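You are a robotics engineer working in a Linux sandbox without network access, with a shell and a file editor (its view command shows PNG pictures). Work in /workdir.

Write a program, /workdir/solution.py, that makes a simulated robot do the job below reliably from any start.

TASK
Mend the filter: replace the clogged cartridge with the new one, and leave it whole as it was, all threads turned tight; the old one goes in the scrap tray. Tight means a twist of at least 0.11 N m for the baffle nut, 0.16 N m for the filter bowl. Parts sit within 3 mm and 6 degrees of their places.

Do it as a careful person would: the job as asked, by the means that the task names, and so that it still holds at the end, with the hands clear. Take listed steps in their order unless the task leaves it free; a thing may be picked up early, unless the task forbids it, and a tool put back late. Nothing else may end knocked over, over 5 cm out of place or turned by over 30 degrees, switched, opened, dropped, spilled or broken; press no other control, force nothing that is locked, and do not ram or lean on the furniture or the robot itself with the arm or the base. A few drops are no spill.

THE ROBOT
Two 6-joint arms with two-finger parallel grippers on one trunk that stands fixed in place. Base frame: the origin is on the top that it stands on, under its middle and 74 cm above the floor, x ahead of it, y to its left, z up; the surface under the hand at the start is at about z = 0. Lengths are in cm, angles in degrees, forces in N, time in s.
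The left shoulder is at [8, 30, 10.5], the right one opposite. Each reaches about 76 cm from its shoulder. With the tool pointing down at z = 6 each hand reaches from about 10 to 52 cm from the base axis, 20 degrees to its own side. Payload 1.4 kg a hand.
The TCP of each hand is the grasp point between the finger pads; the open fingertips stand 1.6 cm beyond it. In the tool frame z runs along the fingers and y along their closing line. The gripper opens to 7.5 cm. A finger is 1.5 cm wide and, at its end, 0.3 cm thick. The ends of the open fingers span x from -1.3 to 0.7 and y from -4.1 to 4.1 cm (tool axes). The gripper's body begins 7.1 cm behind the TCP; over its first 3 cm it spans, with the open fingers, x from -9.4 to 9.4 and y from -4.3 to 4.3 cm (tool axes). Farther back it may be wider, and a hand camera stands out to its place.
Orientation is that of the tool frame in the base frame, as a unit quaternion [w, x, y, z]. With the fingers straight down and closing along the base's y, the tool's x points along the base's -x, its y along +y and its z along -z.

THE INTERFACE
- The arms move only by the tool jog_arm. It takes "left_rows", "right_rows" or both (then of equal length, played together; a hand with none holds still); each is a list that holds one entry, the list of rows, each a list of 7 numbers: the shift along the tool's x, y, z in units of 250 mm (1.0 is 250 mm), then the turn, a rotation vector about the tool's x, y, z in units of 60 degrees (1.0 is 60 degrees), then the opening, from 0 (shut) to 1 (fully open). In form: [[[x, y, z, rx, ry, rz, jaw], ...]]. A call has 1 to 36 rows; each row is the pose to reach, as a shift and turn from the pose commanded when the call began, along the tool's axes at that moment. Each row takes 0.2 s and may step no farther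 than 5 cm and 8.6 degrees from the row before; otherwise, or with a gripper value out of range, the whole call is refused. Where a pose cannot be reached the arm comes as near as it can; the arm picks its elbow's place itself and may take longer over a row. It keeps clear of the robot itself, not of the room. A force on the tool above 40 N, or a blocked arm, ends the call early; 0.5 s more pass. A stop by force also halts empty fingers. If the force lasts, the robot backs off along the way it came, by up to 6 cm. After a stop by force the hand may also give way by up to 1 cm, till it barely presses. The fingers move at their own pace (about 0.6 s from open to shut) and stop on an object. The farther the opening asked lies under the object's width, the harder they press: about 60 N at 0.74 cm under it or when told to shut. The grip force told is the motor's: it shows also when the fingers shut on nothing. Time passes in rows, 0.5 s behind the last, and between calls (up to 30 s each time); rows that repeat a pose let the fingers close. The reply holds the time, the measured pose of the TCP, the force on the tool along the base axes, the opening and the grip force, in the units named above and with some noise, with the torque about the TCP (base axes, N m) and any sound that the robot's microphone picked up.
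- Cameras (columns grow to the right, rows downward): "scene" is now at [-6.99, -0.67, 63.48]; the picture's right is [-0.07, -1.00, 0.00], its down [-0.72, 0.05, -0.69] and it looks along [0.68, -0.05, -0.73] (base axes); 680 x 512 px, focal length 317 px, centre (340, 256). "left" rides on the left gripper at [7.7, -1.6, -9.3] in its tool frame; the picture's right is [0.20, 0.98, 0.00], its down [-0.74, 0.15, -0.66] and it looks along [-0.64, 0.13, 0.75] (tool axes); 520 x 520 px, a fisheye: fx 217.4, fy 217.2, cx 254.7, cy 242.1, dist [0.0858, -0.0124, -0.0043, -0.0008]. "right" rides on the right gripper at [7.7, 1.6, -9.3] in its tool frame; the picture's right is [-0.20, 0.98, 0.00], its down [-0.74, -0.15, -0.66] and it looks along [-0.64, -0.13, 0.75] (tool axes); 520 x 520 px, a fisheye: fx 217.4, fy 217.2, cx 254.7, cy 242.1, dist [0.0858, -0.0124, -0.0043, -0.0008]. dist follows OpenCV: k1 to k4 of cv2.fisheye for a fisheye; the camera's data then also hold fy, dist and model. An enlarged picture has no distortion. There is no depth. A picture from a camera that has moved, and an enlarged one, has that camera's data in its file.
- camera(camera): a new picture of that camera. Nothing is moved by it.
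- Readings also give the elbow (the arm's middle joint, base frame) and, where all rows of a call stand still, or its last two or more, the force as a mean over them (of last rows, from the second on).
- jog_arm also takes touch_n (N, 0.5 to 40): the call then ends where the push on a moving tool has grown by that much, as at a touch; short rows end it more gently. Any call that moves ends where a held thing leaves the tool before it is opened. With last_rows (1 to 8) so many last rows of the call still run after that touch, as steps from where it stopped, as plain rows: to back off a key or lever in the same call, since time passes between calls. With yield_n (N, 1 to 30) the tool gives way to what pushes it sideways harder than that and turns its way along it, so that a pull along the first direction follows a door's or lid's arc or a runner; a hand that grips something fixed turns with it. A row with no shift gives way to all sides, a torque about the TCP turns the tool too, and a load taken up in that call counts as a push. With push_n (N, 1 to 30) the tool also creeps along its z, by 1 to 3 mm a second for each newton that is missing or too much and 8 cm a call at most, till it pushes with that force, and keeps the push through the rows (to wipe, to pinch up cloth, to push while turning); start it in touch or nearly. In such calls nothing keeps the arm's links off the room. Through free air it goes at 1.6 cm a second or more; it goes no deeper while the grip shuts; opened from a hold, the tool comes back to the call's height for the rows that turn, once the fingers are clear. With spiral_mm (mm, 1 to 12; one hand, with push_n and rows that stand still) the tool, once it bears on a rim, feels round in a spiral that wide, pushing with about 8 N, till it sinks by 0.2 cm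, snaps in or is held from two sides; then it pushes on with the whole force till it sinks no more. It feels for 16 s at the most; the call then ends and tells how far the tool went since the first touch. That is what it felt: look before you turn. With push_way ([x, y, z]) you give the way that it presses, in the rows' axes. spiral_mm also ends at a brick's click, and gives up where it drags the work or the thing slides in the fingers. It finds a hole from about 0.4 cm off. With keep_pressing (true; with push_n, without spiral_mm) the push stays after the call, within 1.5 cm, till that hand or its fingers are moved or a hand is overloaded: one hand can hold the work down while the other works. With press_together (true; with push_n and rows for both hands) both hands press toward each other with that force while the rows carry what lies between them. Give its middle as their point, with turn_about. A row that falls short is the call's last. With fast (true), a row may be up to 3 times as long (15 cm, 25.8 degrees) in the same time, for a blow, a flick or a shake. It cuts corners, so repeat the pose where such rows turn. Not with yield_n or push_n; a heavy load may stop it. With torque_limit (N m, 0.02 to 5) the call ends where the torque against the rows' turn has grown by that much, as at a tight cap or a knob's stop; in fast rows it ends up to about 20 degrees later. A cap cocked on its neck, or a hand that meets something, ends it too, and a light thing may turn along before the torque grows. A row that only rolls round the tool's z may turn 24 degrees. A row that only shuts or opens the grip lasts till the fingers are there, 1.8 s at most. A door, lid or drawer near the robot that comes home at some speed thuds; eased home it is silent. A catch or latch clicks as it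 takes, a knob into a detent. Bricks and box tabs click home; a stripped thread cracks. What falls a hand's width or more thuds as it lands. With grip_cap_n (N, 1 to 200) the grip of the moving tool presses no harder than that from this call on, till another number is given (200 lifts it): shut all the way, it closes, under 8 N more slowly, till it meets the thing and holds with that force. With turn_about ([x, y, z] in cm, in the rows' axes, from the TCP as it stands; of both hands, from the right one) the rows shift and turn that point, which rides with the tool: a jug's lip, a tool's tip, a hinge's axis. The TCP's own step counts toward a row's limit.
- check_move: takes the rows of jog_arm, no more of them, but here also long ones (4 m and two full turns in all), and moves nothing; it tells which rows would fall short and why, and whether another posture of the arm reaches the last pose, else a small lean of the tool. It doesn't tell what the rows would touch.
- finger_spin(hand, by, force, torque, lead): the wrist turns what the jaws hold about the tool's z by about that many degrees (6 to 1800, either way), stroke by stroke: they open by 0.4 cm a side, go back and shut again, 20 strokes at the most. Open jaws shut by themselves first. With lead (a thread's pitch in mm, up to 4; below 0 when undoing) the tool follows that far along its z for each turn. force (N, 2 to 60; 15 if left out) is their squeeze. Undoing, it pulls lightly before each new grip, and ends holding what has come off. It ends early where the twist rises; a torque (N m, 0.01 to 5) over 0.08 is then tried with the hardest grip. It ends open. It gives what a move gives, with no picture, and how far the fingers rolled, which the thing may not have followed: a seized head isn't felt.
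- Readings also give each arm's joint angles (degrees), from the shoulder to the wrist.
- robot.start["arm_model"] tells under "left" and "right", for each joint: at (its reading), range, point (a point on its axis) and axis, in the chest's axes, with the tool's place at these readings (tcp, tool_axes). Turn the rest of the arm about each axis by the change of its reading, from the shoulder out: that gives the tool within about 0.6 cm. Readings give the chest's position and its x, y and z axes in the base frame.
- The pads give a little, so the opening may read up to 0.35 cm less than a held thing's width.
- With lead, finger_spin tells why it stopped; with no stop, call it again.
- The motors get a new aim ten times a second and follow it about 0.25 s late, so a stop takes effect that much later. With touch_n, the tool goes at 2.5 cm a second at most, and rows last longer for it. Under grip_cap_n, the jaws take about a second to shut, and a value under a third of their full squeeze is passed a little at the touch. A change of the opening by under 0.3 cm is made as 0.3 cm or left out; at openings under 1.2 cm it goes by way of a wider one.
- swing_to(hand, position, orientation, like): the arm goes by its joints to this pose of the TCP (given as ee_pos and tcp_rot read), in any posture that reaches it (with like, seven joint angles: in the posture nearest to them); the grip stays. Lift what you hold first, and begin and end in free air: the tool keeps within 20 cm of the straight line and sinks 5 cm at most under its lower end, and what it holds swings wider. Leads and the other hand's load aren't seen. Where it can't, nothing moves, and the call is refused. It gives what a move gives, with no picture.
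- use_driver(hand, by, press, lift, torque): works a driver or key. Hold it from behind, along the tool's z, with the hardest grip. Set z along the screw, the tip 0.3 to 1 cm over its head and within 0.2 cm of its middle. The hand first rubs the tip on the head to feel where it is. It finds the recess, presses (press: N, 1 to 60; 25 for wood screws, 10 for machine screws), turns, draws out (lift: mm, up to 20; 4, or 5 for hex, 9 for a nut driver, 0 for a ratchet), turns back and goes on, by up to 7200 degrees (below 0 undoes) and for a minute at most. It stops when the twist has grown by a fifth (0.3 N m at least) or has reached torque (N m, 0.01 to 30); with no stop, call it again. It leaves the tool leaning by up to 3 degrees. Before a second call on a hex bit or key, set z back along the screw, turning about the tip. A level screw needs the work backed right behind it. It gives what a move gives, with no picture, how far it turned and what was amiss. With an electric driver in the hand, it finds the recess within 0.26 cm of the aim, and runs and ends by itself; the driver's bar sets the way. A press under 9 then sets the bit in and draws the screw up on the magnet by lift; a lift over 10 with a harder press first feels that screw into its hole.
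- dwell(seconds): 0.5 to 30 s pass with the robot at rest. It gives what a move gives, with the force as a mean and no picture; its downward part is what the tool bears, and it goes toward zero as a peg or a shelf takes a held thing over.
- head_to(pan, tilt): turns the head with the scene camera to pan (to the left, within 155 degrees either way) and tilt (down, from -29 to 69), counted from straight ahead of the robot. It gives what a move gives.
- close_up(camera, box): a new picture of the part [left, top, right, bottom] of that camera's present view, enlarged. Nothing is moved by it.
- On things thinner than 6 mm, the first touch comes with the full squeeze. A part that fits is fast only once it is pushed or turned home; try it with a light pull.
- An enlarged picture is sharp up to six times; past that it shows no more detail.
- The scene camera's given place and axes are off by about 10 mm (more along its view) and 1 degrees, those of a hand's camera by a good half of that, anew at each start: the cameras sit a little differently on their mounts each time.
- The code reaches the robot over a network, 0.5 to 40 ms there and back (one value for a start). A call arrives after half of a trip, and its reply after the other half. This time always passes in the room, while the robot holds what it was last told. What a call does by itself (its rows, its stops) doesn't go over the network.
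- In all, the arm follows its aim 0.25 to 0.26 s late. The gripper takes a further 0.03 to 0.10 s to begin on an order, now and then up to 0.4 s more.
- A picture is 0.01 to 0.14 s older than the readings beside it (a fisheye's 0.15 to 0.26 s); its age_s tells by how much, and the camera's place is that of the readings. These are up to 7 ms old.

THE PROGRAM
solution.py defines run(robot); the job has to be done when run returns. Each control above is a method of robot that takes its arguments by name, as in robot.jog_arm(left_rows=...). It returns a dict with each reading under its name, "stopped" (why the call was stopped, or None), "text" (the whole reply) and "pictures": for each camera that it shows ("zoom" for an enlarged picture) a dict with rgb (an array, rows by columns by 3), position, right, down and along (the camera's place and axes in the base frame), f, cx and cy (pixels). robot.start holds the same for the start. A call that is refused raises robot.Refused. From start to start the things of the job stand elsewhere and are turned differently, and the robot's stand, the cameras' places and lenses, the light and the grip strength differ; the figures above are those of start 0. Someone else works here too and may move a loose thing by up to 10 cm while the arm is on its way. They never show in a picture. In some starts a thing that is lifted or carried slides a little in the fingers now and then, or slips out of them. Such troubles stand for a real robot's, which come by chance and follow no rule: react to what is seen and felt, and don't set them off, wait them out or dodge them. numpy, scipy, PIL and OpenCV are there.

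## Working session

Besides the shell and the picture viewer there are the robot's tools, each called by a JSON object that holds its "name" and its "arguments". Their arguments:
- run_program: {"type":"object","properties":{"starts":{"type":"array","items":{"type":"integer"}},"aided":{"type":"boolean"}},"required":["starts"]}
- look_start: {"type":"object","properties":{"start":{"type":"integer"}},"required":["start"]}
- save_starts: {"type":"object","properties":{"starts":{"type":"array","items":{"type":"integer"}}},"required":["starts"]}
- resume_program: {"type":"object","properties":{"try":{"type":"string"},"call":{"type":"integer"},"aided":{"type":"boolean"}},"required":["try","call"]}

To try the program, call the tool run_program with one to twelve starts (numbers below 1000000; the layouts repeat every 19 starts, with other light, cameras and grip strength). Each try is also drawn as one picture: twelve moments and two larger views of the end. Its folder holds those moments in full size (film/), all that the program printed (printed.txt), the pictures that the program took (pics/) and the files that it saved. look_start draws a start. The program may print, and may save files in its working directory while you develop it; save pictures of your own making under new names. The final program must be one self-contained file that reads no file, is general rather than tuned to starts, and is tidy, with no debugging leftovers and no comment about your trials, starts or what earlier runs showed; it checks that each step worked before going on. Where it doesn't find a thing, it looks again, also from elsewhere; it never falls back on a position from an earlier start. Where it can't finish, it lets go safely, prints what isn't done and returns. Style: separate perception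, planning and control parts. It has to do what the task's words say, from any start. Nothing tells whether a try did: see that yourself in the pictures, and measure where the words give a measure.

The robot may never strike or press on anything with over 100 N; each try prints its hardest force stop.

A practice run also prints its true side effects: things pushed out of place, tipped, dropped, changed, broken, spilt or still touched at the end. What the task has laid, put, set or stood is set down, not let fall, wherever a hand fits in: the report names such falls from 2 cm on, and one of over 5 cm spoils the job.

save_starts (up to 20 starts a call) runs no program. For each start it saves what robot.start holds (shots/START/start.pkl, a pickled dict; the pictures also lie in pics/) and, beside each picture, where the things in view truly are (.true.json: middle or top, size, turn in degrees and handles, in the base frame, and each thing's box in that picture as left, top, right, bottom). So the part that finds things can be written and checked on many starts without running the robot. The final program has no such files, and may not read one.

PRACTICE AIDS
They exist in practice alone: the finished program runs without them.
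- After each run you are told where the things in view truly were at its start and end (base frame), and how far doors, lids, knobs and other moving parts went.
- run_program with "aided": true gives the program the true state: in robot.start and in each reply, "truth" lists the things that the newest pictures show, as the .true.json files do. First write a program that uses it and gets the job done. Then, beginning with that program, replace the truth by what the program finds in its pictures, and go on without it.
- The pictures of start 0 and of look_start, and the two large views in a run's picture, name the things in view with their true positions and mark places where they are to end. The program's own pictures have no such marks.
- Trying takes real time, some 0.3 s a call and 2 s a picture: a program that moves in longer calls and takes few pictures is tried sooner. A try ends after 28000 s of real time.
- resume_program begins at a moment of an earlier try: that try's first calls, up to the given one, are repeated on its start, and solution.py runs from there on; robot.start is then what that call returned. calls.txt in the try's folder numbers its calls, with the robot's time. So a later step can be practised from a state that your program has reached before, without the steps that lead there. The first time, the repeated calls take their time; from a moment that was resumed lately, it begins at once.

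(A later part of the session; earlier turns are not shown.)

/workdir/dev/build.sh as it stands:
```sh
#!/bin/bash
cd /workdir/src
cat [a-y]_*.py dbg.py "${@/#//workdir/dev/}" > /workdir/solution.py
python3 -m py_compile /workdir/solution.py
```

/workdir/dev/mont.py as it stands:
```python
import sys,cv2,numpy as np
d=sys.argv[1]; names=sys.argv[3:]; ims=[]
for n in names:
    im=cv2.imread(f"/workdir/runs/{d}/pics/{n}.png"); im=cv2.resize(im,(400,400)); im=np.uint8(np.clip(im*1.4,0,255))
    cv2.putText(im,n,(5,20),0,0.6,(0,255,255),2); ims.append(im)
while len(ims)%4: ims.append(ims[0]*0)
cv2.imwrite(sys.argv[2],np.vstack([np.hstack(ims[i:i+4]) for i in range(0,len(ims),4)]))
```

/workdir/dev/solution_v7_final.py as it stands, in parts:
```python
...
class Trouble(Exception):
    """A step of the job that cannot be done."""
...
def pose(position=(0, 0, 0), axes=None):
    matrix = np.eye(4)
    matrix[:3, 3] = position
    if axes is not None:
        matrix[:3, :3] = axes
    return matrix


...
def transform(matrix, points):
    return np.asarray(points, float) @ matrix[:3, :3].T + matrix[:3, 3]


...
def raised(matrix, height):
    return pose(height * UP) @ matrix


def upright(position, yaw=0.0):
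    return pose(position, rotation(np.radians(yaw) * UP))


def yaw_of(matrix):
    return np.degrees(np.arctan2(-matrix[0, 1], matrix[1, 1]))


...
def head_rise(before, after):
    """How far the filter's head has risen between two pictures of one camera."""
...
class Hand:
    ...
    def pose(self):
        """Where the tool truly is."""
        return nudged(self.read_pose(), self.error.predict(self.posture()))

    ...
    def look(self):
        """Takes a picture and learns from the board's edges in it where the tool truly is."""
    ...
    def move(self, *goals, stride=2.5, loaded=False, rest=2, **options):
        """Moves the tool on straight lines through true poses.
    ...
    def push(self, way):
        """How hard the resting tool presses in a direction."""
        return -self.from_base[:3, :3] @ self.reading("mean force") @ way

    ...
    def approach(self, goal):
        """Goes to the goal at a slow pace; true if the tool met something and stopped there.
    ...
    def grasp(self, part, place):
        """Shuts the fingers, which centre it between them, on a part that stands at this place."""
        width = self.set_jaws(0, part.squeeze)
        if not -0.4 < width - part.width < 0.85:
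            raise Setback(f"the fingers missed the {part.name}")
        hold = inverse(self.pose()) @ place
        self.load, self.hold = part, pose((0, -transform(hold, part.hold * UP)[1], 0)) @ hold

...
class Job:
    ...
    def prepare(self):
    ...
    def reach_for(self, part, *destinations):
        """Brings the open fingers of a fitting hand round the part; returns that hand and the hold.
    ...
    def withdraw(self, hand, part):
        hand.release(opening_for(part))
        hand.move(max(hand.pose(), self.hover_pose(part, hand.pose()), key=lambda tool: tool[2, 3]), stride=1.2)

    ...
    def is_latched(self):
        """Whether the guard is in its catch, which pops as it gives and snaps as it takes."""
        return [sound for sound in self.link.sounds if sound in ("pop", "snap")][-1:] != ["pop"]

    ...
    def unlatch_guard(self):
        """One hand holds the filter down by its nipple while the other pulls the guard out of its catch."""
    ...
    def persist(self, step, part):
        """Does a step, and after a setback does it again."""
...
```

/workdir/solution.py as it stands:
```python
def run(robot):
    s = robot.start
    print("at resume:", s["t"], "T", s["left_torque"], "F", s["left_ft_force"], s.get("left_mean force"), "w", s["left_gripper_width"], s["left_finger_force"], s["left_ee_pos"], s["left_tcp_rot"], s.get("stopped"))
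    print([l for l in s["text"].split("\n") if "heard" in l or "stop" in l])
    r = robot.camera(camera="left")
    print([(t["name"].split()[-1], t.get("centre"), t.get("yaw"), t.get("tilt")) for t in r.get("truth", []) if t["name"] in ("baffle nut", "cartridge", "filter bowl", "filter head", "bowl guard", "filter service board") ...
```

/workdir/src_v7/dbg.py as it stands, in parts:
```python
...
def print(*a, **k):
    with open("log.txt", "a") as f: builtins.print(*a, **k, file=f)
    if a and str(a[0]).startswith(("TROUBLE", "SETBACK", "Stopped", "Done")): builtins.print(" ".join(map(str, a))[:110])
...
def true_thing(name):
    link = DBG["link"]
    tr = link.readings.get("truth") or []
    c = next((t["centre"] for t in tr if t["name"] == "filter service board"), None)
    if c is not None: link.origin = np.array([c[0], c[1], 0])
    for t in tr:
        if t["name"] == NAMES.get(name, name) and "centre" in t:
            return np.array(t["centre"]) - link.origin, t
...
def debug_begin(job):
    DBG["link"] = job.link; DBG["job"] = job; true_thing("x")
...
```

{"name": "resume_program", "arguments": {"try": "058_start140", "call": 393, "aided": true}}

```text
start 140: the program ran to its end; ended at 728 s after 1 calls; force stops 0; side effects: filter baffle is still touched; picture: runs/060_start140/film.png
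truly, at the start (base frame, cm): cartridge middle [26.5, 16.0, 2.5], turned 137.0 degrees; baffle nut middle [29.0, 4.0, 9.0], turned -90.0 degrees; filter bowl middle [29.0, 4.0, 9.0], turned -90.0 degrees; bowl guard middle [29.0, 4.0, 7.9], turned -90.0 degrees; scrap tray top [33.5, -13.5, 1.2], turned -90.0 degrees; scrap tray middle [33.5, -13.5, 2.2], turned -90.0 degrees; yellow cloth middle [21.6, -43.0, 1.7], its own corners [[31.7, -40.4, 0.8], [29.6, -48.5, 0.1], [16.4, -46.5, 0.1], [16.7, -32.9, 0.1]], 29% lying open; filter leaflet middle [51.5, -4.9, 13.3], turned -90.0 degrees; grey t-shirt middle [25.7, 51.7, 4.4], its own corners (two of the hem, then the upper outer ends) [[26.6, 42.3, 0.4], [23.8, 52.7, 0.2], [38.6, 43.6, 1.2], [19.8, 44.8, 0.1]], the middle of its top edge [29.0, 62.7, 0.4], 12% lying open; filter head middle [29.0, 4.0, 5.2], turned -90.0 degrees; filter service board middle [29.0, 4.0, 1.0], turned -90.0 degrees
truly, at the end (base frame, cm): cartridge middle [26.2, 4.3, 8.6], turned 172.0 degrees; baffle nut middle [28.7, 4.0, 10.7], turned 81.0 degrees; filter bowl middle [4.0, 6.3, 2.2], turned 47.0 degrees; bowl guard middle [33.7, 20.9, 2.5], turned -104.0 degrees; clogged cartridge middle [30.6, -13.0, 3.2], turned -104.0 degrees; scrap tray top [32.5, -11.6, 2.2], turned -84.0 degrees; filter head middle [26.3, 4.4, 7.2], turned -84.0 degrees; filter service board middle [26.4, 4.7, 3.0], turned -84.0 degrees; scrap tray middle [32.4, -11.7, 3.2], turned -84.0 degrees; yellow cloth middle [21.6, -43.0, 1.7], its own corners [[31.7, -40.4, 0.8], [29.6, -48.5, 0.1], [16.4, -46.5, 0.1], [16.7, -32.9, 0.1]], 29% lying open; filter leaflet middle [51.5, -4.9, 13.3], turned -90.0 degrees
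at resume: 727.8 T [-0.08, 0.04, 0.04] F [-0.1, 1.7, 2.1] [0.98, -1.2, 2.49] w 2.33 39.9 [28.62, 3.35, 12.35] [0.17, 0.4, 0.898, -0.063] None
[]
[('cartridge', [26.3, 4.3, 8.6], 172.0, 4), ('nut', [28.7, 4.0, 10.7], 81.0, 35), ('bowl', [4.0, 6.3, 2.2], 47.0, 90), ('guard', [33.7, 20.9, 2.5], -104.0, 90), ('head', [26.3, 4.4, 7.2], -84.0, 4), ('board', [26.5, 4.7, 3.0], -84.0, 4)]
```

{"name": "resume_program", "arguments": {"try": "058_start140", "call": 383, "aided": true}}

```text
start 140: the program ran to its end; ended at 714 s after 1 calls; force stops 0; side effects: filter baffle is still touched; picture: runs/061_start140/film.png
truly, at the start (base frame, cm): cartridge middle [26.5, 16.0, 2.5], turned 137.0 degrees; baffle nut middle [29.0, 4.0, 9.0], turned -90.0 degrees; filter bowl middle [29.0, 4.0, 9.0], turned -90.0 degrees; bowl guard middle [29.0, 4.0, 7.9], turned -90.0 degrees; scrap tray top [33.5, -13.5, 1.2], turned -90.0 degrees; scrap tray middle [33.5, -13.5, 2.2], turned -90.0 degrees; yellow cloth middle [21.6, -43.0, 1.7], its own corners [[31.7, -40.4, 0.8], [29.6, -48.5, 0.1], [16.4, -46.5, 0.1], [16.7, -32.9, 0.1]], 29% lying open; filter leaflet middle [51.5, -4.9, 13.3], turned -90.0 degrees; grey t-shirt middle [25.7, 51.7, 4.4], its own corners (two of the hem, then the upper outer ends) [[26.6, 42.3, 0.4], [23.8, 52.7, 0.2], [38.6, 43.6, 1.2], [19.8, 44.8, 0.1]], the middle of its top edge [29.0, 62.7, 0.4], 12% lying open; filter head middle [29.0, 4.0, 5.2], turned -90.0 degrees; filter service board middle [29.0, 4.0, 1.0], turned -90.0 degrees
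truly, at the end (base frame, cm): cartridge middle [29.0, 3.9, 6.6], turned 139.0 degrees; baffle nut middle [28.9, 3.9, 10.3], turned 85.0 degrees; filter bowl middle [21.6, -6.6, 5.5], turned 68.0 degrees; bowl guard middle [35.3, 19.7, 3.7], turned -64.0 degrees; clogged cartridge middle [33.4, -13.6, 2.9], turned -131.0 degrees; scrap tray top [33.5, -13.5, 1.2], turned -90.0 degrees; filter head middle [29.0, 4.0, 5.2], turned -89.0 degrees; filter service board middle [29.0, 4.0, 1.0], turned -90.0 degrees; scrap tray middle [33.5, -13.5, 2.2], turned -90.0 degrees; yellow cloth middle [21.6, -43.0, 1.7], its own corners [[31.7, -40.4, 0.8], [29.6, -48.5, 0.1], [16.4, -46.5, 0.1], [16.7, -32.9, 0.1]], 29% lying open; filter leaflet middle [51.5, -4.9, 13.3], turned -90.0 degrees
at resume: 714.4 T [0.04, 0.05, 0.02] F [0.6, 0.6, 5.5] [0.34, -0.83, 5.84] w 2.33 39.9 [28.75, 3.42, 12.12] [0.174, 0.396, 0.899, -0.062] None
[]
[('cartridge', [29.0, 3.9, 6.6], 139.0, 0), ('nut', [28.9, 3.9, 10.3], 85.0, 0), ('bowl', [21.6, -6.6, 5.5], 68.0, 0), ('guard', [35.3, 19.7, 3.7], -64.0, 0), ('head', [29.0, 4.0, 5.2], -89.0, 0), ('board', [29.0, 4.0, 1.0], -90.0, 0)]
```

{"name": "resume_program", "arguments": {"try": "058_start140", "call": 388, "aided": true}}

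```text
start 140: the program ran to its end; ended at 722 s after 1 calls; force stops 0; side effects: filter baffle is still touched; picture: runs/062_start140/film.png
truly, at the start (base frame, cm): cartridge middle [26.5, 16.0, 2.5], turned 137.0 degrees; baffle nut middle [29.0, 4.0, 9.0], turned -90.0 degrees; filter bowl middle [29.0, 4.0, 9.0], turned -90.0 degrees; bowl guard middle [29.0, 4.0, 7.9], turned -90.0 degrees; scrap tray top [33.5, -13.5, 1.2], turned -90.0 degrees; scrap tray middle [33.5, -13.5, 2.2], turned -90.0 degrees; yellow cloth middle [21.6, -43.0, 1.7], its own corners [[31.7, -40.4, 0.8], [29.6, -48.5, 0.1], [16.4, -46.5, 0.1], [16.7, -32.9, 0.1]], 29% lying open; filter leaflet middle [51.5, -4.9, 13.3], turned -90.0 degrees; grey t-shirt middle [25.7, 51.7, 4.4], its own corners (two of the hem, then the upper outer ends) [[26.6, 42.3, 0.4], [23.8, 52.7, 0.2], [38.6, 43.6, 1.2], [19.8, 44.8, 0.1]], the middle of its top edge [29.0, 62.7, 0.4], 12% lying open; filter head middle [29.0, 4.0, 5.2], turned -90.0 degrees; filter service board middle [29.0, 4.0, 1.0], turned -90.0 degrees
truly, at the end (base frame, cm): cartridge middle [29.0, 3.9, 6.6], turned 139.0 degrees; baffle nut middle [28.8, 4.0, 10.3], turned 85.0 degrees; filter bowl middle [21.6, -6.6, 5.5], turned 68.0 degrees; bowl guard middle [35.3, 19.7, 3.7], turned -64.0 degrees; clogged cartridge middle [33.4, -13.6, 2.9], turned -131.0 degrees; scrap tray top [33.5, -13.5, 1.2], turned -90.0 degrees; filter head middle [29.0, 4.0, 5.2], turned -89.0 degrees; filter service board middle [29.0, 4.0, 1.0], turned -90.0 degrees; scrap tray middle [33.5, -13.5, 2.2], turned -90.0 degrees; yellow cloth middle [21.6, -43.0, 1.7], its own corners [[31.7, -40.4, 0.8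], [29.6, -48.5, 0.1], [16.4, -46.5, 0.1], [16.7, -32.9, 0.1]], 29% lying open; filter leaflet middle [51.5, -4.9, 13.3], turned -90.0 degrees
at resume: 721.5 T [0.03, 0.04, 0.03] F [-0.2, 1.5, 2.7] [-0.64, 0.31, 2.57] w 2.33 39.9 [28.69, 3.54, 12.13] [0.174, 0.399, 0.898, -0.062] None
[]
[('cartridge', [29.0, 3.9, 6.6], 139.0, 0), ('nut', [28.8, 4.0, 10.3], 85.0, 0), ('bowl', [21.6, -6.6, 5.5], 68.0, 0), ('guard', [35.3, 19.7, 3.7], -64.0, 0), ('head', [29.0, 4.0, 5.2], -89.0, 0), ('board', [29.0, 4.0, 1.0], -90.0, 0)]
```

{"name": "resume_program", "arguments": {"try": "058_start140", "call": 390, "aided": true}}

```text
start 140: the program ran to its end; ended at 724 s after 1 calls; force stops 0; side effects: filter baffle is still touched; filter worn does not stay where it was left; picture: runs/063_start140/film.png
truly, at the start (base frame, cm): cartridge middle [26.5, 16.0, 2.5], turned 137.0 degrees; baffle nut middle [29.0, 4.0, 9.0], turned -90.0 degrees; filter bowl middle [29.0, 4.0, 9.0], turned -90.0 degrees; bowl guard middle [29.0, 4.0, 7.9], turned -90.0 degrees; scrap tray top [33.5, -13.5, 1.2], turned -90.0 degrees; scrap tray middle [33.5, -13.5, 2.2], turned -90.0 degrees; yellow cloth middle [21.6, -43.0, 1.7], its own corners [[31.7, -40.4, 0.8], [29.6, -48.5, 0.1], [16.4, -46.5, 0.1], [16.7, -32.9, 0.1]], 29% lying open; filter leaflet middle [51.5, -4.9, 13.3], turned -90.0 degrees; grey t-shirt middle [25.7, 51.7, 4.4], its own corners (two of the hem, then the upper outer ends) [[26.6, 42.3, 0.4], [23.8, 52.7, 0.2], [38.6, 43.6, 1.2], [19.8, 44.8, 0.1]], the middle of its top edge [29.0, 62.7, 0.4], 12% lying open; filter head middle [29.0, 4.0, 5.2], turned -90.0 degrees; filter service board middle [29.0, 4.0, 1.0], turned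 -90.0 degrees
truly, at the end (base frame, cm): cartridge middle [28.9, 4.0, 6.7], turned 139.0 degrees; baffle nut middle [28.9, 3.9, 10.5], turned 85.0 degrees; filter bowl middle [21.5, -6.6, 5.6], turned 68.0 degrees; bowl guard middle [36.5, 19.1, 0.3], turned -76.0 degrees; clogged cartridge middle [33.4, -13.6, 3.0], turned -131.0 degrees; scrap tray top [33.5, -13.5, 1.3], turned -90.0 degrees; filter head middle [28.9, 4.0, 5.3], turned -89.0 degrees; filter service board middle [28.9, 4.0, 1.1], turned -90.0 degrees; scrap tray middle [33.5, -13.5, 2.3], turned -90.0 degrees; yellow cloth middle [21.6, -43.0, 1.7], its own corners [[31.7, -40.4, 0.8], [29.6, -48.5, 0.1], [16.4, -46.5, 0.1], [16.7, -32.9, 0.1]], 29% lying open; filter leaflet middle [51.5, -4.9, 13.3], turned -90.0 degrees
at resume: 724.4 T [-0.05, 0.0, -0.03] F [-1.7, 4.0, -1.8] [-1.45, 1.46, -1.36] w 2.33 39.8 [28.73, 3.42, 12.45] [0.176, 0.4, 0.897, -0.062] None
[]
[('cartridge', [29.0, 3.9, 6.6], 139.0, 0), ('nut', [28.9, 3.9, 10.5], 85.0, 0), ('bowl', [21.6, -6.6, 5.5], 68.0, 0), ('guard', [35.1, 19.8, 0.9], -64.0, 0), ('head', [29.0, 4.0, 5.2], -89.0, 0), ('board', [29.0, 4.0, 1.0], -90.0, 0)]
```

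{"name": "resume_program", "arguments": {"try": "058_start140", "call": 389, "aided": true}}

```text
start 140: the program ran to its end; ended at 723 s after 1 calls; force stops 0; side effects: filter baffle is still touched; filter element does not stay where it was left; filter baffle does not stay where it was left; picture: runs/064_start140/film.png
truly, at the start (base frame, cm): cartridge middle [26.5, 16.0, 2.5], turned 137.0 degrees; baffle nut middle [29.0, 4.0, 9.0], turned -90.0 degrees; filter bowl middle [29.0, 4.0, 9.0], turned -90.0 degrees; bowl guard middle [29.0, 4.0, 7.9], turned -90.0 degrees; scrap tray top [33.5, -13.5, 1.2], turned -90.0 degrees; scrap tray middle [33.5, -13.5, 2.2], turned -90.0 degrees; yellow cloth middle [21.6, -43.0, 1.7], its own corners [[31.7, -40.4, 0.8], [29.6, -48.5, 0.1], [16.4, -46.5, 0.1], [16.7, -32.9, 0.1]], 29% lying open; filter leaflet middle [51.5, -4.9, 13.3], turned -90.0 degrees; grey t-shirt middle [25.7, 51.7, 4.4], its own corners (two of the hem, then the upper outer ends) [[26.6, 42.3, 0.4], [23.8, 52.7, 0.2], [38.6, 43.6, 1.2], [19.8, 44.8, 0.1]], the middle of its top edge [29.0, 62.7, 0.4], 12% lying open; filter head middle [29.0, 4.0, 5.2], turned -90.0 degrees; filter service board middle [29.0, 4.0, 1.0], turned -90.0 degrees
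truly, at the end (base frame, cm): cartridge middle [29.0, 3.9, 6.6], turned 139.0 degrees; baffle nut middle [28.8, 4.0, 10.3], turned 85.0 degrees; filter bowl middle [21.6, -6.6, 5.5], turned 68.0 degrees; bowl guard middle [35.3, 19.7, 3.7], turned -64.0 degrees; clogged cartridge middle [33.4, -13.6, 2.9], turned -131.0 degrees; scrap tray top [33.5, -13.5, 1.2], turned -90.0 degrees; filter head middle [29.0, 4.0, 5.2], turned -89.0 degrees; filter service board middle [29.0, 4.0, 1.0], turned -90.0 degrees; scrap tray middle [33.5, -13.5, 2.2], turned -90.0 degrees; yellow cloth middle [21.6, -43.0, 1.7], its own corners [[31.7, -40.4, 0.8], [29.6, -48.5, 0.1], [16.4, -46.5, 0.1], [16.7, -32.9, 0.1]], 29% lying open; filter leaflet middle [51.5, -4.9, 13.3], turned -90.0 degrees
at resume: 723.0 T [0.03, 0.04, 0.03] F [0.8, 0.3, 6.6] [0.62, -1.24, 6.69] w 2.33 39.8 [28.69, 3.54, 12.11] [0.175, 0.399, 0.898, -0.062] None
[]
[('cartridge', [29.0, 3.9, 6.6], 139.0, 0), ('nut', [28.8, 4.0, 10.3], 85.0, 0), ('bowl', [21.6, -6.6, 5.5], 68.0, 0), ('guard', [35.3, 19.7, 3.7], -64.0, 0), ('head', [29.0, 4.0, 5.2], -89.0, 0), ('board', [29.0, 4.0, 1.0], -90.0, 0)]
```

{"name": "resume_program", "arguments": {"try": "058_start148", "call": 53, "aided": true}}

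```text
start 148: the program ran to its end; ended at 91 s after 1 calls; force stops 0; side effects: filter guard is still touched; picture: runs/065_start148/film.png
truly, at the start (base frame, cm): cartridge middle [36.1, 15.0, 2.5], turned 38.0 degrees; baffle nut middle [34.0, 4.0, 9.0], turned -90.0 degrees; filter bowl middle [34.0, 4.0, 9.0], turned -90.0 degrees; bowl guard middle [34.0, 4.0, 7.9], turned -90.0 degrees; clogged cartridge middle [34.0, 4.0, 6.6], turned -90.0 degrees; scrap tray top [38.5, -13.5, 1.2], turned -90.0 degrees; scrap tray middle [38.5, -13.5, 2.2], turned -90.0 degrees; yellow cloth middle [26.6, -43.0, 1.7], its own corners [[36.7, -40.4, 0.8], [34.6, -48.5, 0.1], [21.4, -46.5, 0.1], [21.7, -32.9, 0.1]], 29% lying open; grey t-shirt middle [30.7, 51.7, 4.4], its own corners (two of the hem, then the upper outer ends) [[31.6, 42.3, 0.4], [28.8, 52.7, 0.2], [43.6, 43.6, 1.2], [24.8, 44.8, 0.1]], the middle of its top edge [34.0, 62.7, 0.4], 12% lying open; filter head middle [34.0, 4.0, 5.2], turned -90.0 degrees; filter service board middle [34.0, 4.0, 1.0], turned -90.0 degrees; filter leaflet middle [58.6, 1.4, 13.3], turned -94.0 degrees
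truly, at the end (base frame, cm): cartridge middle [36.1, 15.0, 2.5], turned 38.0 degrees; baffle nut middle [34.0, 4.0, 9.0], turned -89.0 degrees; filter bowl middle [34.0, 4.0, 9.0], turned -89.0 degrees; bowl guard middle [33.9, 4.1, 8.9], turned -89.0 degrees; clogged cartridge middle [34.0, 4.0, 6.6], turned -89.0 degrees; scrap tray top [38.5, -13.5, 1.2], turned -90.0 degrees; filter head middle [34.0, 4.0, 5.2], turned -89.0 degrees; filter service board middle [34.0, 4.0, 1.0], turned -90.0 degrees; scrap tray middle [38.5, -13.5, 2.2], turned -90.0 degrees; yellow cloth middle [26.6, -43.0, 1.7], its own corners [[36.7, -40.4, 0.8], [34.6, -48.5, 0.1], [21.4, -46.5, 0.1], [21.7, -32.9, 0.1]], 29% lying open; filter leaflet middle [58.6, 1.4, 13.3], turned -94.0 degrees
at resume: 90.6 T [0.03, -0.02, 0.0] F [0.3, -1.0, -1.3] [-0.4, 0.27, -1.69] w 5.02 28.6 [33.9, 4.08, 10.63] [0.225, 0.327, 0.913, -0.096] None
[]
[('cartridge', [36.1, 15.0, 2.5], 38.0, 0), ('nut', [34.0, 4.0, 9.0], -89.0, 0), ('bowl', [34.0, 4.0, 9.0], -89.0, 0), ('guard', [33.9, 4.1, 8.9], -89.0, 0), ('head', [34.0, 4.0, 5.2], -89.0, 0), ('board', [34.0, 4.0, 1.0], -90.0, 0)]
```

{"name": "resume_program", "arguments": {"try": "058_start148", "call": 55, "aided": true}}

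```text
start 148: the program ran to its end; ended at 94 s after 1 calls; force stops 0; side effects: filter head was pushed out of place; filter guard is still touched; picture: runs/066_start148/film.png
truly, at the start (base frame, cm): cartridge middle [36.1, 15.0, 2.5], turned 38.0 degrees; baffle nut middle [34.0, 4.0, 9.0], turned -90.0 degrees; filter bowl middle [34.0, 4.0, 9.0], turned -90.0 degrees; bowl guard middle [34.0, 4.0, 7.9], turned -90.0 degrees; clogged cartridge middle [34.0, 4.0, 6.6], turned -90.0 degrees; scrap tray top [38.5, -13.5, 1.2], turned -90.0 degrees; scrap tray middle [38.5, -13.5, 2.2], turned -90.0 degrees; yellow cloth middle [26.6, -43.0, 1.7], its own corners [[36.7, -40.4, 0.8], [34.6, -48.5, 0.1], [21.4, -46.5, 0.1], [21.7, -32.9, 0.1]], 29% lying open; grey t-shirt middle [30.7, 51.7, 4.4], its own corners (two of the hem, then the upper outer ends) [[31.6, 42.3, 0.4], [28.8, 52.7, 0.2], [43.6, 43.6, 1.2], [24.8, 44.8, 0.1]], the middle of its top edge [34.0, 62.7, 0.4], 12% lying open; filter head middle [34.0, 4.0, 5.2], turned -90.0 degrees; filter service board middle [34.0, 4.0, 1.0], turned -90.0 degrees; filter leaflet middle [58.6, 1.4, 13.3], turned -94.0 degrees
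truly, at the end (base frame, cm): cartridge middle [36.1, 15.0, 2.5], turned 38.0 degrees; baffle nut middle [33.7, 4.5, 16.5], turned -89.0 degrees; filter bowl middle [33.7, 4.5, 16.4], turned -89.0 degrees; bowl guard middle [33.7, 4.5, 17.4], turned -89.0 degrees; clogged cartridge middle [33.7, 4.4, 14.0], turned -89.0 degrees; scrap tray top [38.5, -13.5, 1.2], turned -90.0 degrees; filter head middle [33.7, 4.3, 12.6], turned -89.0 degrees; filter service board middle [34.0, 4.0, 1.0], turned -90.0 degrees; yellow cloth middle [26.6, -43.0, 1.7], its own corners [[36.7, -40.4, 0.8], [34.6, -48.5, 0.1], [21.4, -46.5, 0.1], [21.7, -32.9, 0.1]], 29% lying open; scrap tray middle [38.5, -13.5, 2.2], turned -90.0 degrees; filter leaflet middle [58.6, 1.4, 13.3], turned -94.0 degrees
at resume: 93.8 T [0.04, -0.03, -0.02] F [-1.2, 0.7, -4.8] [-2.42, 2.46, -5.41] w 5.02 28.6 [33.7, 4.43, 19.12] [0.215, 0.33, 0.915, -0.093] None
[]
[('cartridge', [36.1, 15.0, 2.5], 38.0, 0), ('nut', [33.7, 4.5, 16.5], -89.0, 4), ('bowl', [33.7, 4.5, 16.4], -89.0, 4), ('guard', [33.7, 4.5, 17.4], -89.0, 1), ('head', [33.7, 4.3, 12.6], -89.0, 4), ('board', [34.0, 4.0, 1.0], -90.0, 0)]
```

```bash
cd /workdir; sed -n '20,56p' runs/058_start148/calls.txt | tr '\n' ';'; python3 dev/mont.py 058_start148 /tmp/m148.png 058_left 061_left 065_left 068_left 070_left 071_scene 073_left 084_left
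```

```text
20 38.2 s camera;21 40.6 s jog_arm;22 40.6 s camera;23 41.9 s jog_arm;24 43.7 s jog_arm;25 48.6 s jog_arm;26 48.6 s camera;27 50.3 s jog_arm;28 50.3 s camera;29 53.8 s jog_arm;30 53.8 s camera;31 55.0 s jog_arm;32 56.6 s jog_arm;33 57.8 s jog_arm;34 58.9 s jog_arm;35 60.0 s jog_arm;36 61.1 s jog_arm;37 64.0 s jog_arm;38 64.9 s jog_arm;39 66.8 s jog_arm;40 67.7 s jog_arm;41 69.7 s jog_arm;42 76.0 s jog_arm;43 79.0 s jog_arm;44 79.0 s camera;45 80.7 s jog_arm;46 80.7 s camera;47 84.5 s jog_arm;48 84.5 s camera;49 85.8 s jog_arm;50 86.9 s jog_arm;51 88.6 s jog_arm;52 88.6 s camera;53 90.6 s jog_arm;54 90.6 s camera;55 93.8 s jog_arm;56 93.9 s camera;
```

View /tmp/m148.png

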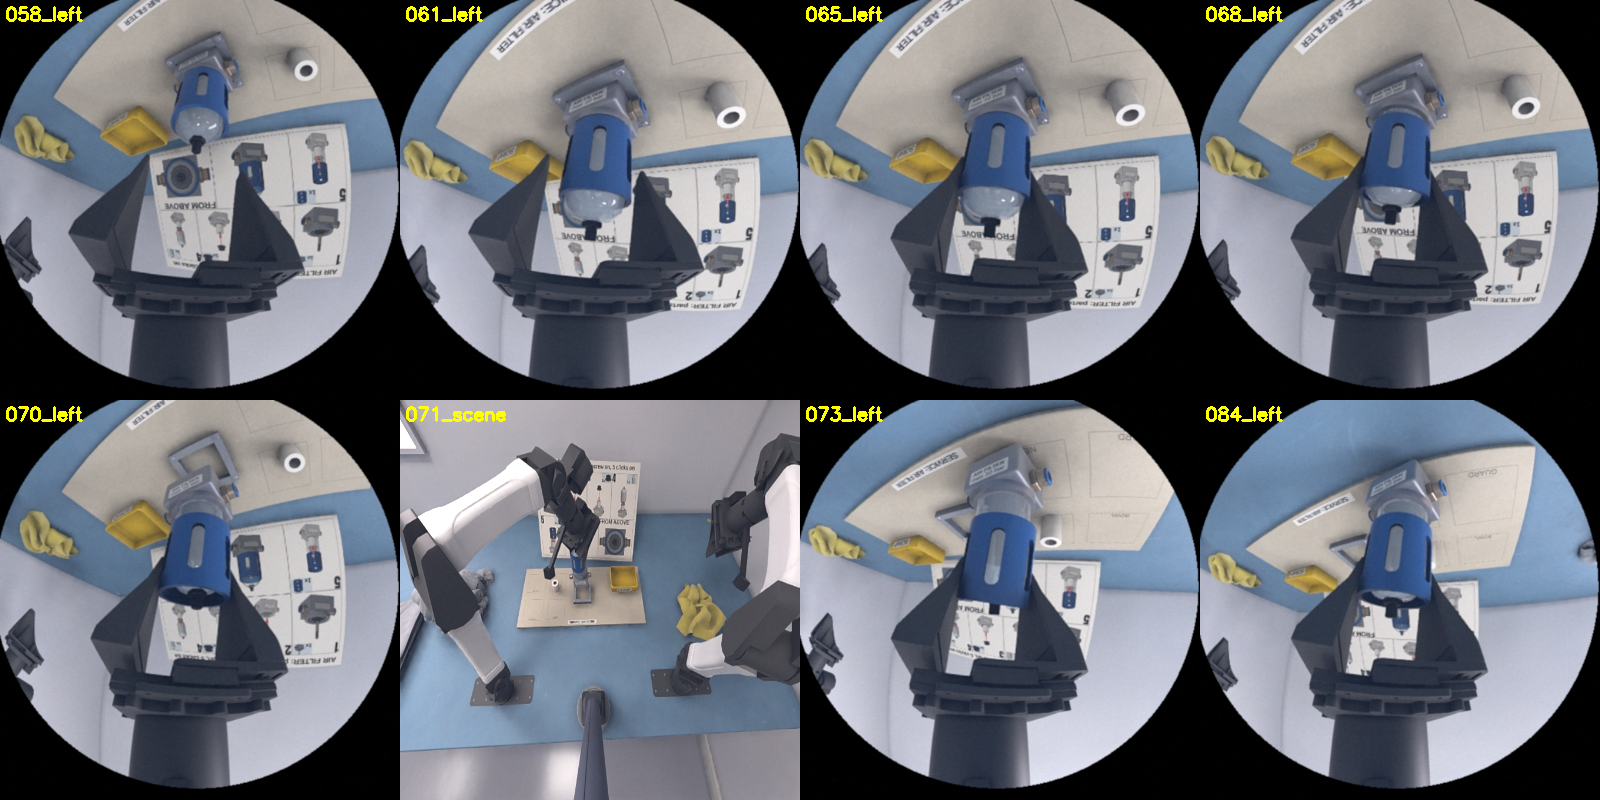

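```bash
cd /workdir; cp dev/solution_v7_final.py solution.py; for d in runs/04[0-9]* runs/05[0-7]*; do [ -f $d/log.txt ] && n=$(grep -c "SEAT bowl guard" $d/log.txt) && [ "$n" -gt 1 ] && echo "$(basename $d) $(grep 'SEAT bowl guard' $d/log.txt | sed -E 's/.*above rest ([-0-9.]+).* t([0-9]+)$/\1(t\2)/' | tr '\n' ' ')"; done; echo total $(grep -l "SEAT bowl guard" runs/04[0-9]*/log.txt runs/05[0-7]*/log.txt | wc -l); echo; for d in runs/057*; do grep -A1 -m1 "RISE" $d/log.txt | tail -1 | cut -c1-190; done; grep -h RISE runs/05[237]*/log.txt | awk '{print $2}' | sort -n | uniq -c | tr '\n' ';'
```

```text
053_start81 6.08(t0) 6.02(t1) 0.08(t1) 
053_start82 6.15(t1) 6.07(t1) 6.16(t1) 0.10(t1) 
053_start87 6.21(t1) 0.20(t0) 
053_start88 6.06(t0) 6.09(t0) 0.11(t1) 
053_start89 5.91(t1) -0.05(t1) 
057_start102 5.95(t1) 6.07(t1) 0.09(t1) 
057_start103 6.41(t1) 6.39(t1) 0.37(t1) 
057_start105 6.12(t1) 6.18(t0) 0.11(t1) 
total 30

   l t102 11 [-0.31 0.11 19.44 y-31 l28 s-0] lag [-0.02 0.06 0.09|-0.2 -0.2 0.1] F -2 1 -2.6 Tz -0.01 w 5.12 26  IN ERR [-0.08  0.07 -0.1 ] y-90.0 t0
   l t100 12 [-0.32 0.41 19.50 y-44 l28 s-0] lag [-0.00 0.02 0.10|-0.2 -0.3 0.0] F -2 2 -2.5 Tz 0.01 w 4.98 28  IN ERR [-0.    0.01 -0.1 ] y-89.0 t0
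   l t95 12 [-0.32 0.38 19.41 y-52 l28 s0] lag [-0.10 0.09 0.11|-0.3 -0.1 0.2] F -2 1 -2.0 Tz 0.04 w 5.06 26  IN ERR [ 0.04 -0.03 -0.09] y-89.0 t0
   l t98 12 [-0.22 0.27 19.36 y-45 l28 s0] lag [-0.03 0.01 0.05|-0.2 -0.2 0.0] F -2 2 -1.7 Tz 0.0 w 5.0 27  IN ERR [-0.03  0.07 -0.15] y-93.0 t0
   l t102 11 [-0.12 0.21 19.32 y-52 l28 s-0] lag [-0.02 -0.07 -0.05|-0.2 -0.2 0.0] F -1 2 -1.9 Tz 0.02 w 5.1 26  IN ERR [ 0.02 -0.08 -0.15] y-87.0 t0
   l t95 11 [-0.28 0.24 19.55 y-48 l28 s-0] lag [-0.10 0.02 0.16|-0.2 -0.1 0.2] F -3 3 -2.7 Tz -0.02 w 5.0 28  IN ERR [ 0.08 -0.05 -0.14] y-90.0 t0
   l t101 11 [-0.27 0.27 19.47 y-44 l28 s-0] lag [-0.05 0.07 0.10|-0.2 -0.2 0.1] F -2 2 -2.3 Tz 0.03 w 4.98 26  IN ERR [ 0.01 -0.   -0.11] y-90.0 t0
   l t94 12 [-0.01 0.41 19.39 y-47 l28 s0] lag [0.23 0.08 0.09|-0.2 -0.3 0.2] F -3 2 -2.3 Tz -0.03 w 5.0 26  IN ERR [ 0.2  -0.01 -0.1 ] y-89.0 t0
   l t102 12 [-0.24 0.33 19.48 y-48 l28 s0] lag [-0.09 0.05 0.12|-0.2 -0.3 -0.3] F -2 2 -2.2 Tz 0.01 w 5.03 28  IN ERR [ 0.05  0.03 -0.08] y-88.0 t0
   l t106 12 [-0.13 0.00 19.42 y-28 l20 s-0] lag [-0.03 -0.03 0.08|-0.2 -0.1 -0.0] F -2 1 -2.0 Tz -0.03 w 5.1 25  IN ERR [-0.11 -0.07 -0.11] y-90.0 t0
   l t97 11 [-0.18 0.26 19.47 y-41 l28 s-0] lag [-0.03 0.04 0.17|-0.3 -0.2 0.2] F -2 2 -2.1 Tz 0.01 w 4.99 26  IN ERR [-0.03 -0.08 -0.14] y-89.0 t0
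   l t92 11 [-0.23 0.35 19.43 y-48 l28 s-0] lag [-0.04 0.06 0.15|-0.3 -0.3 0.1] F -2 2 -1.8 Tz -0.02 w 4.99 31  IN ERR [ 0.14 -0.05 -0.06] y-89.0 t0
      1 -0.27;      2 -0.10;      6 -0.07;     12 -0.05;     39 -0.02;     39 0.00;     14 0.03;
```

```bash
cd /workdir; awk '/STEP put_on bowl guard/{f=1} f' runs/057_start103/log.txt | tail -52 | cut -c1-200
```

```text
  CONFIRM bowl guard [ 6.86 21.03  0.8 ] score 0.64 ERR [0.16 0.03 0.  ] y-54.0 t0
   l t1124 8 [6.59 21.19 5.47 y-9 l28 s0] lag [0.01 0.11 0.04|0.2 0.2 0.1] F -0 -0 1.1 Tz 0.05 w 7.26 0  
   l t1125 1 [6.49 21.03 5.30 y-9 l28 s0] lag [-0.09 -0.04 -0.13|0.1 -0.1 -0.0] F 2 -0 0.1 Tz 0.03 w 7.26 0  
   l t1126 1 [6.70 21.10 5.52 y-9 l28 s-0] lag [0.12 0.02 0.09|-0.4 -0.1 0.1] F -1 -1 -0.9 Tz -0.01 w 7.26 0  
   l t1127 1 [6.60 21.03 5.47 y-10 l28 s-0] lag [0.02 -0.05 0.04|-0.1 -0.1 -0.3] F 3 -0 0.5 Tz -0.01 w 7.26 0  
   l t1129 1 [6.57 21.06 5.47 y-10 l28 s0] lag [-0.01 -0.02 0.04|0.0 -0.1 -0.3] F 0 0 0.0 Tz 0.03 w 4.97 29  
   l t1130 2 [6.56 21.04 6.41 y-10 l28 s0] lag [-0.02 -0.03 -0.06|-0.0 0.0 0.0] F 0 0 -1.9 Tz -0.01 w 4.97 29  IN ERR [ 0.15 -0.11  0.04] y-54.0 t0
   l t1135 21 [-0.26 0.27 22.40 y-45 l28 s0] lag [-0.05 0.06 0.04|0.4 0.2 0.4] F 0 0 0.7 Tz 0.01 w 4.97 29  IN ERR [0.05 0.17 0.14] y-90.0 t0
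  fix l [-0.03 -0.07 0.06|0.1 0.1 -0.1] sd 0.29
  HOLD bowl guard -0.03 score 0.70 expected ERR [-0.01  0.13  0.17] y-90.0 t0
   l t1137 4 [-0.15 0.17 19.16 y-45 l28 s0] lag [0.05 -0.04 -0.20|0.3 0.1 -0.0] F 2 -2 1.2 Tz -0.01 w 4.97 29  IN ERR [0.06 0.07 0.09] y-90.0 t0
  fix l [-0.04 -0.03 0.00|0.1 0.1 -0.1] sd 0.26
  HOLD bowl guard -0.04 score 0.70 expected ERR [0.01 0.07 0.09] y-90.0 t0
   l t1140 17 [-0.18 0.17 16.19 y-45 l28 s0] lag [0.04 -0.07 5.40|0.4 -0.0 -0.1] F -1 1 -1.7 Tz 0.0 w 4.97 29 stopped in row 8 (left hand): TOUCH IN ERR [0.13 0.08 0.33] y-90.0 t1
   l t1141 3 [-0.21 0.14 16.11 y-45 l28 s0] lag [-0.04 -0.03 0.07|-0.3 0.1 -0.1] F 2 -2 2.5 Tz -0.01 w 4.97 29  IN ERR [0.09 0.04 0.35] y-90.0 t0
   l t1143 3 [-0.19 0.16 16.07 y-45 l28 s0] lag [-0.01 -0.01 0.17|-0.4 -0.2 -0.1] F 0 -0 5.1 Tz -0.04 w 4.97 29  IN ERR [0.13 0.05 0.31] y-90.0 t1
  SEAT bowl guard [0. 0.] at [ 0.07 -0.01] above rest 6.41 ERR [0.13 0.05 0.31] y-90.0 t1
   l t1144 2 [-0.15 0.14 16.40 y-45 l28 s0] lag [0.03 -0.02 -0.18|-0.0 -0.0 0.0] F -1 1 -1.0 Tz -0.02 w 4.97 29  IN ERR [0.06 0.13 0.33] y-90.0 t1
   l t1145 1 [-0.27 0.25 16.36 y-45 l28 s0] lag [0.04 -0.06 -0.03|-0.0 -0.2 -0.2] F 2 -2 0.7 Tz 0.0 w 4.97 29  IN ERR [0.14 0.04 0.4 ] y-90.0 t1
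   l t1146 1 [-0.32 0.34 16.41 y-45 l28 s0] lag [-0.01 0.02 0.02|-0.1 -0.2 0.0] F 2 -2 0.8 Tz -0.04 w 4.97 28  IN ERR [0.1  0.13 0.35] y-90.0 t1
   l t1147 12 [-0.26 0.35 16.08 y-45 l28 s0] lag [0.05 0.00 5.29|-0.2 -0.2 -0.1] F -2 0 -2.3 Tz -0.01 w 4.97 29 stopped in row 3 (left hand): TOUCH IN ERR [0.15 0.13 0.32] y-90.0 t1
   l t1149 3 [-0.25 0.36 16.04 y-45 l28 s0] lag [0.01 0.01 0.11|0.0 0.1 -0.0] F -1 0 1.1 Tz 0.01 w 4.97 29  IN ERR [0.16 0.14 0.28] y-90.0 t1
   l t1150 3 [-0.25 0.35 16.05 y-45 l28 s0] lag [0.01 -0.00 0.26|0.0 0.1 -0.0] F 0 -1 5.2 Tz 0.03 w 4.97 29  IN ERR [0.16 0.13 0.29] y-90.0 t1
  SEAT bowl guard [-0.15  0.  ] at [-0.11  0.06] above rest 6.39 ERR [0.16 0.13 0.29] y-90.0 t1
   l t1152 2 [-0.29 0.29 16.24 y-45 l28 s-0] lag [-0.04 -0.06 -0.31|0.0 0.1 -0.0] F -2 1 -1.8 Tz -0.01 w 4.97 29  IN ERR [0.12 0.08 0.28] y-90.0 t0
   l t1153 1 [-0.12 0.20 16.26 y-45 l28 s0] lag [-0.02 0.10 0.02|0.0 0.1 -0.0] F -2 2 -1.6 Tz 0.0 w 4.97 29  IN ERR [0.08 0.09 0.3 ] y-90.0 t0
   l t1154 1 [-0.03 0.14 16.27 y-45 l28 s0] lag [0.07 0.04 0.03|0.0 0.1 -0.0] F -2 2 -1.7 Tz 0.0 w 4.97 29  IN ERR [0.17 0.03 0.31] y-90.0 t0
   l t1155 1 [-0.07 0.11 16.28 y-45 l28 s0] lag [0.03 0.01 0.03|0.0 0.1 0.0] F -0 0 -0.0 Tz -0.04 w 4.97 29  IN ERR [0.13 0.   0.31] y-90.0 t0
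   l t1159 12 [-0.32 0.02 10.79 y-45 l28 s-0] lag [-0.22 -0.08 0.02|-0.2 -0.1 -0.1] F 0 1 1.0 Tz 0.0 w 4.97 29  IN ERR [-0.01 -0.1   0.22] y-90.0 t1
   l t1160 3 [-0.31 0.02 10.63 y-45 l28 s0] lag [-0.01 -0.01 -0.01|0.1 0.1 0.0] F 0 0 0.4 Tz 0.01 w 4.97 29  IN ERR [-0.   -0.09  0.26] y-90.0 t1
   l t1162 3 [-0.24 0.10 10.52 y-45 l28 s0] lag [0.05 0.06 0.02|0.1 0.1 0.1] F 0 -1 0.5 Tz 0.0 w 4.97 29  IN ERR [ 0.07 -0.01  0.35] y-90.0 t1
   l t1163 3 [-0.27 0.10 10.33 y-45 l28 s0] lag [0.00 0.06 -0.01|0.1 0.1 0.1] F 1 -0 0.7 Tz -0.01 w 4.97 29  IN ERR [ 0.04 -0.01  0.27] y-90.0 t1
   l t1165 3 [-0.19 0.14 10.25 y-45 l28 s0] lag [0.06 0.09 0.06|0.0 -0.1 -0.0] F -0 -0 0.4 Tz -0.01 w 4.97 29  IN ERR [ 0.12 -0.07  0.29] y-90.0 t1
   l t1166 3 [-0.22 0.08 10.05 y-45 l28 s0] lag [0.02 0.02 0.01|0.0 -0.1 -0.0] F 0 0 2.1 Tz 0.0 w 4.97 29  IN ERR [ 0.09 -0.14  0.29] y-90.0 t1
   l t1168 3 [-0.23 0.08 10.03 y-45 l28 s0] lag [-0.01 0.02 0.13|-0.1 -0.1 -0.0] F 1 -0 6.3 Tz -0.03 w 4.97 29  IN ERR [-0.02 -0.14  0.27] y-90.0 t1
  SEAT bowl guard [ 0.15 -0.  ] at [ 0.1  -0.11] above rest 0.37 ERR [-0.02 -0.14  0.27] y-90.0 t1
   l t1169 1 [-0.20 0.08 10.02 y-45 l28 s0] lag [0.02 0.02 0.12|-0.0 -0.2 0.1] F -2 2 4.5 Tz 0.01 w 4.94 57  IN ERR [ 0.02 -0.14  0.26] y-90.0 t1
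   l t1170 1 [-0.18 0.17 9.99 y-45 l28 s0] lag [0.29 -0.16 0.29|-0.7 -0.7 -0.0] F -0 -0 8.4 Tz 0.04 w 4.94 57  IN ERR [ 0.03 -0.05  0.23] y-90.0 t1
   l t1171 1 [-0.20 0.16 9.94 y-45 l28 s0] lag [0.46 -0.33 0.47|-1.2 -1.2 -0.0] F -1 1 10.4 Tz 0.01 w 4.94 57  IN ERR [ 0.01 -0.06  0.18] y-90.0 t1
   l t1172 1 [-0.21 0.16 9.90 y-45 l28 s0] lag [0.63 -0.50 0.68|-1.5 -1.7 0.0] F -2 2 12.5 Tz -0.01 w 4.94 57  IN ERR [0.   0.05 0.14] y-90.0 t1
   l t1174 1 [-0.24 0.16 9.87 y-45 l28 s0] lag [0.77 -0.65 0.88|-1.9 -2.2 0.0] F -2 2 15.1 Tz -0.02 w 4.94 58  IN ERR [-0.03  0.05  0.11] y-90.0 t1
   l t1175 1 [-0.19 0.17 9.82 y-45 l28 s0] lag [1.00 -0.81 1.06|-2.3 -2.5 0.0] F -3 3 17.8 Tz -0.02 w 4.94 58  IN ERR [0.01 0.06 0.05] y-90.0 t1
   l t1176 1 [-0.20 0.20 9.69 y-45 l28 s-0] lag [1.17 -0.93 1.17|-3.0 -3.1 0.1] F -1 1 19.2 Tz 0.0 w 4.94 57 heard: snap !heard: snap IN ERR [ 0.01 -0.01  0.03] y-90.0 t0
CLICK 13 True
   l t1179 11 [-0.18 0.05 9.94 y-45 l28 s-0] lag [0.02 -0.03 -0.08|-0.1 0.1 0.1] F -2 2 0.5 Tz -0.04 w 4.94 58  IN ERR [ 0.04 -0.17  0.28] y-90.0 t0
   l t1180 1 [-0.19 0.03 9.84 y-45 l28 s-0] lag [0.01 -0.04 -0.18|-0.1 0.2 0.1] F -1 1 0.1 Tz 0.0 w 7.34 0  
   l t1182 6 [-0.13 -0.00 16.43 y-45 l28 s-0] lag [0.06 -0.04 0.03|-0.1 -0.1 -0.1] F -1 2 -1.6 Tz 0.02 w 7.34 0  
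  fix l [0.02 0.10 0.03|0.1 0.1 0.0] sd 0.24
  CONFIRM bowl guard [ 0.16 -0.05  5.  ] score 0.54 ERR [ 0.16 -0.05  0.  ] y-90.0 t0
Done: the filter is mended.
   l t1188 25 [-2.26 33.48 23.11 y0 l28 s1] lag [0.02 0.05 0.11|0.6 -0.2 0.2] F -2 -1 -2.1 Tz -0.01 w 7.34 0  
STEP end  t1188 cpu 33 head (array([0. , 0. , 5.2]), -91.0, 0)
```

```bash
cd /workdir; cat > dev/x12.py <<'P'

CYCLES = 24
def xlog(*a):
    with open("x.txt", "a") as f: builtins.print(*a, file=f)
def record(*a, **k): pass
def xstate():
    h, g = (true_thing(k) for k in ("filter head", "bowl guard"))
    if not (h and g): return np.nan, np.nan, np.nan, np.nan, np.zeros(2)
    return h[0][2] - 5.2, h[1]["tilt"], g[0][2] - 7.9, g[1]["tilt"], g[0][:2].round(1)
def fmt(s): return "head %.1f t%s guard %.1f t%s %s" % s
def run(robot):
    job = Job(robot); debug_begin(job)
    job.prepare()
    rng = np.random.default_rng(int(abs(job.board[0, 3] * 1000)))
    def cycle(part):
        if job.is_latched(): job.unlatch_guard()
        hand, hold = job.reach_for(GUARD)
        hand.grasp(GUARD, job.scene.places[GUARD])
        m, a = (0.3, 0.5, 0.7)[k % 3], rng.uniform(-180, 180)
        view, start = hand.look(), hand.pose()
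        drift = transform(upright((0, 0, 0), yaw_of(start) + a), (m, 0, 0))
        last, out, z = start, [], xstate()[0]
        for n in range(1, 9):
            goal = raised(pose(drift * min(1, n / 3)) @ start, 0.7 * n)
            hand.move(goal, stride=0.25)
            before, view = view, hand.look()
            rise, s = head_rise(before, view), xstate()
            out.append("%.2f/%.1f" % (rise, s[0] - z)); z = s[0]
            if rise > 0.25 or s[0] > 0.45:
                xlog("WEDGE", k, m, "%.0f" % a, " ".join(out), "|", fmt(s))
                hand.move(last, stride=0.15)
                xlog("   back", fmt(xstate()), "F %.1f" % hand.push(-UP))
                stuck = hand.approach(start)
                xlog("   approach", stuck, fmt(xstate()), "F %.1f" % hand.push(-UP))
                if stuck and xstate()[2] > 0.4:
                    here = hand.pose()
                    for turn in (10, -10, 0):
                        hand.move(upright((0, 0, 0), turn) @ raised(start, here[2, 3] - start[2, 3] - 0.2))
                    stuck = hand.approach(start)
                    xlog("   twist", stuck, fmt(xstate()), "F %.1f" % hand.push(-UP))
                job.withdraw(hand, GUARD)
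                xlog("   released", fmt(xstate()), job.link.sounds[-2:])
                return
            last = goal
        xlog("free", k, m, "%.0f" % a, " ".join(out), "|", fmt(s))
        if hand.approach(raised(start, 0.2)): xlog("   blocked", fmt(xstate()))
        job.withdraw(hand, GUARD)
    try:
        for k in range(CYCLES):
            job.persist(cycle, GUARD)
            if xstate()[0] > 0.3: raise Trouble("head out")
    except Trouble as t:
        xlog("END", t)
P
dev/build.sh x12.py
```

```text
(no output)
```

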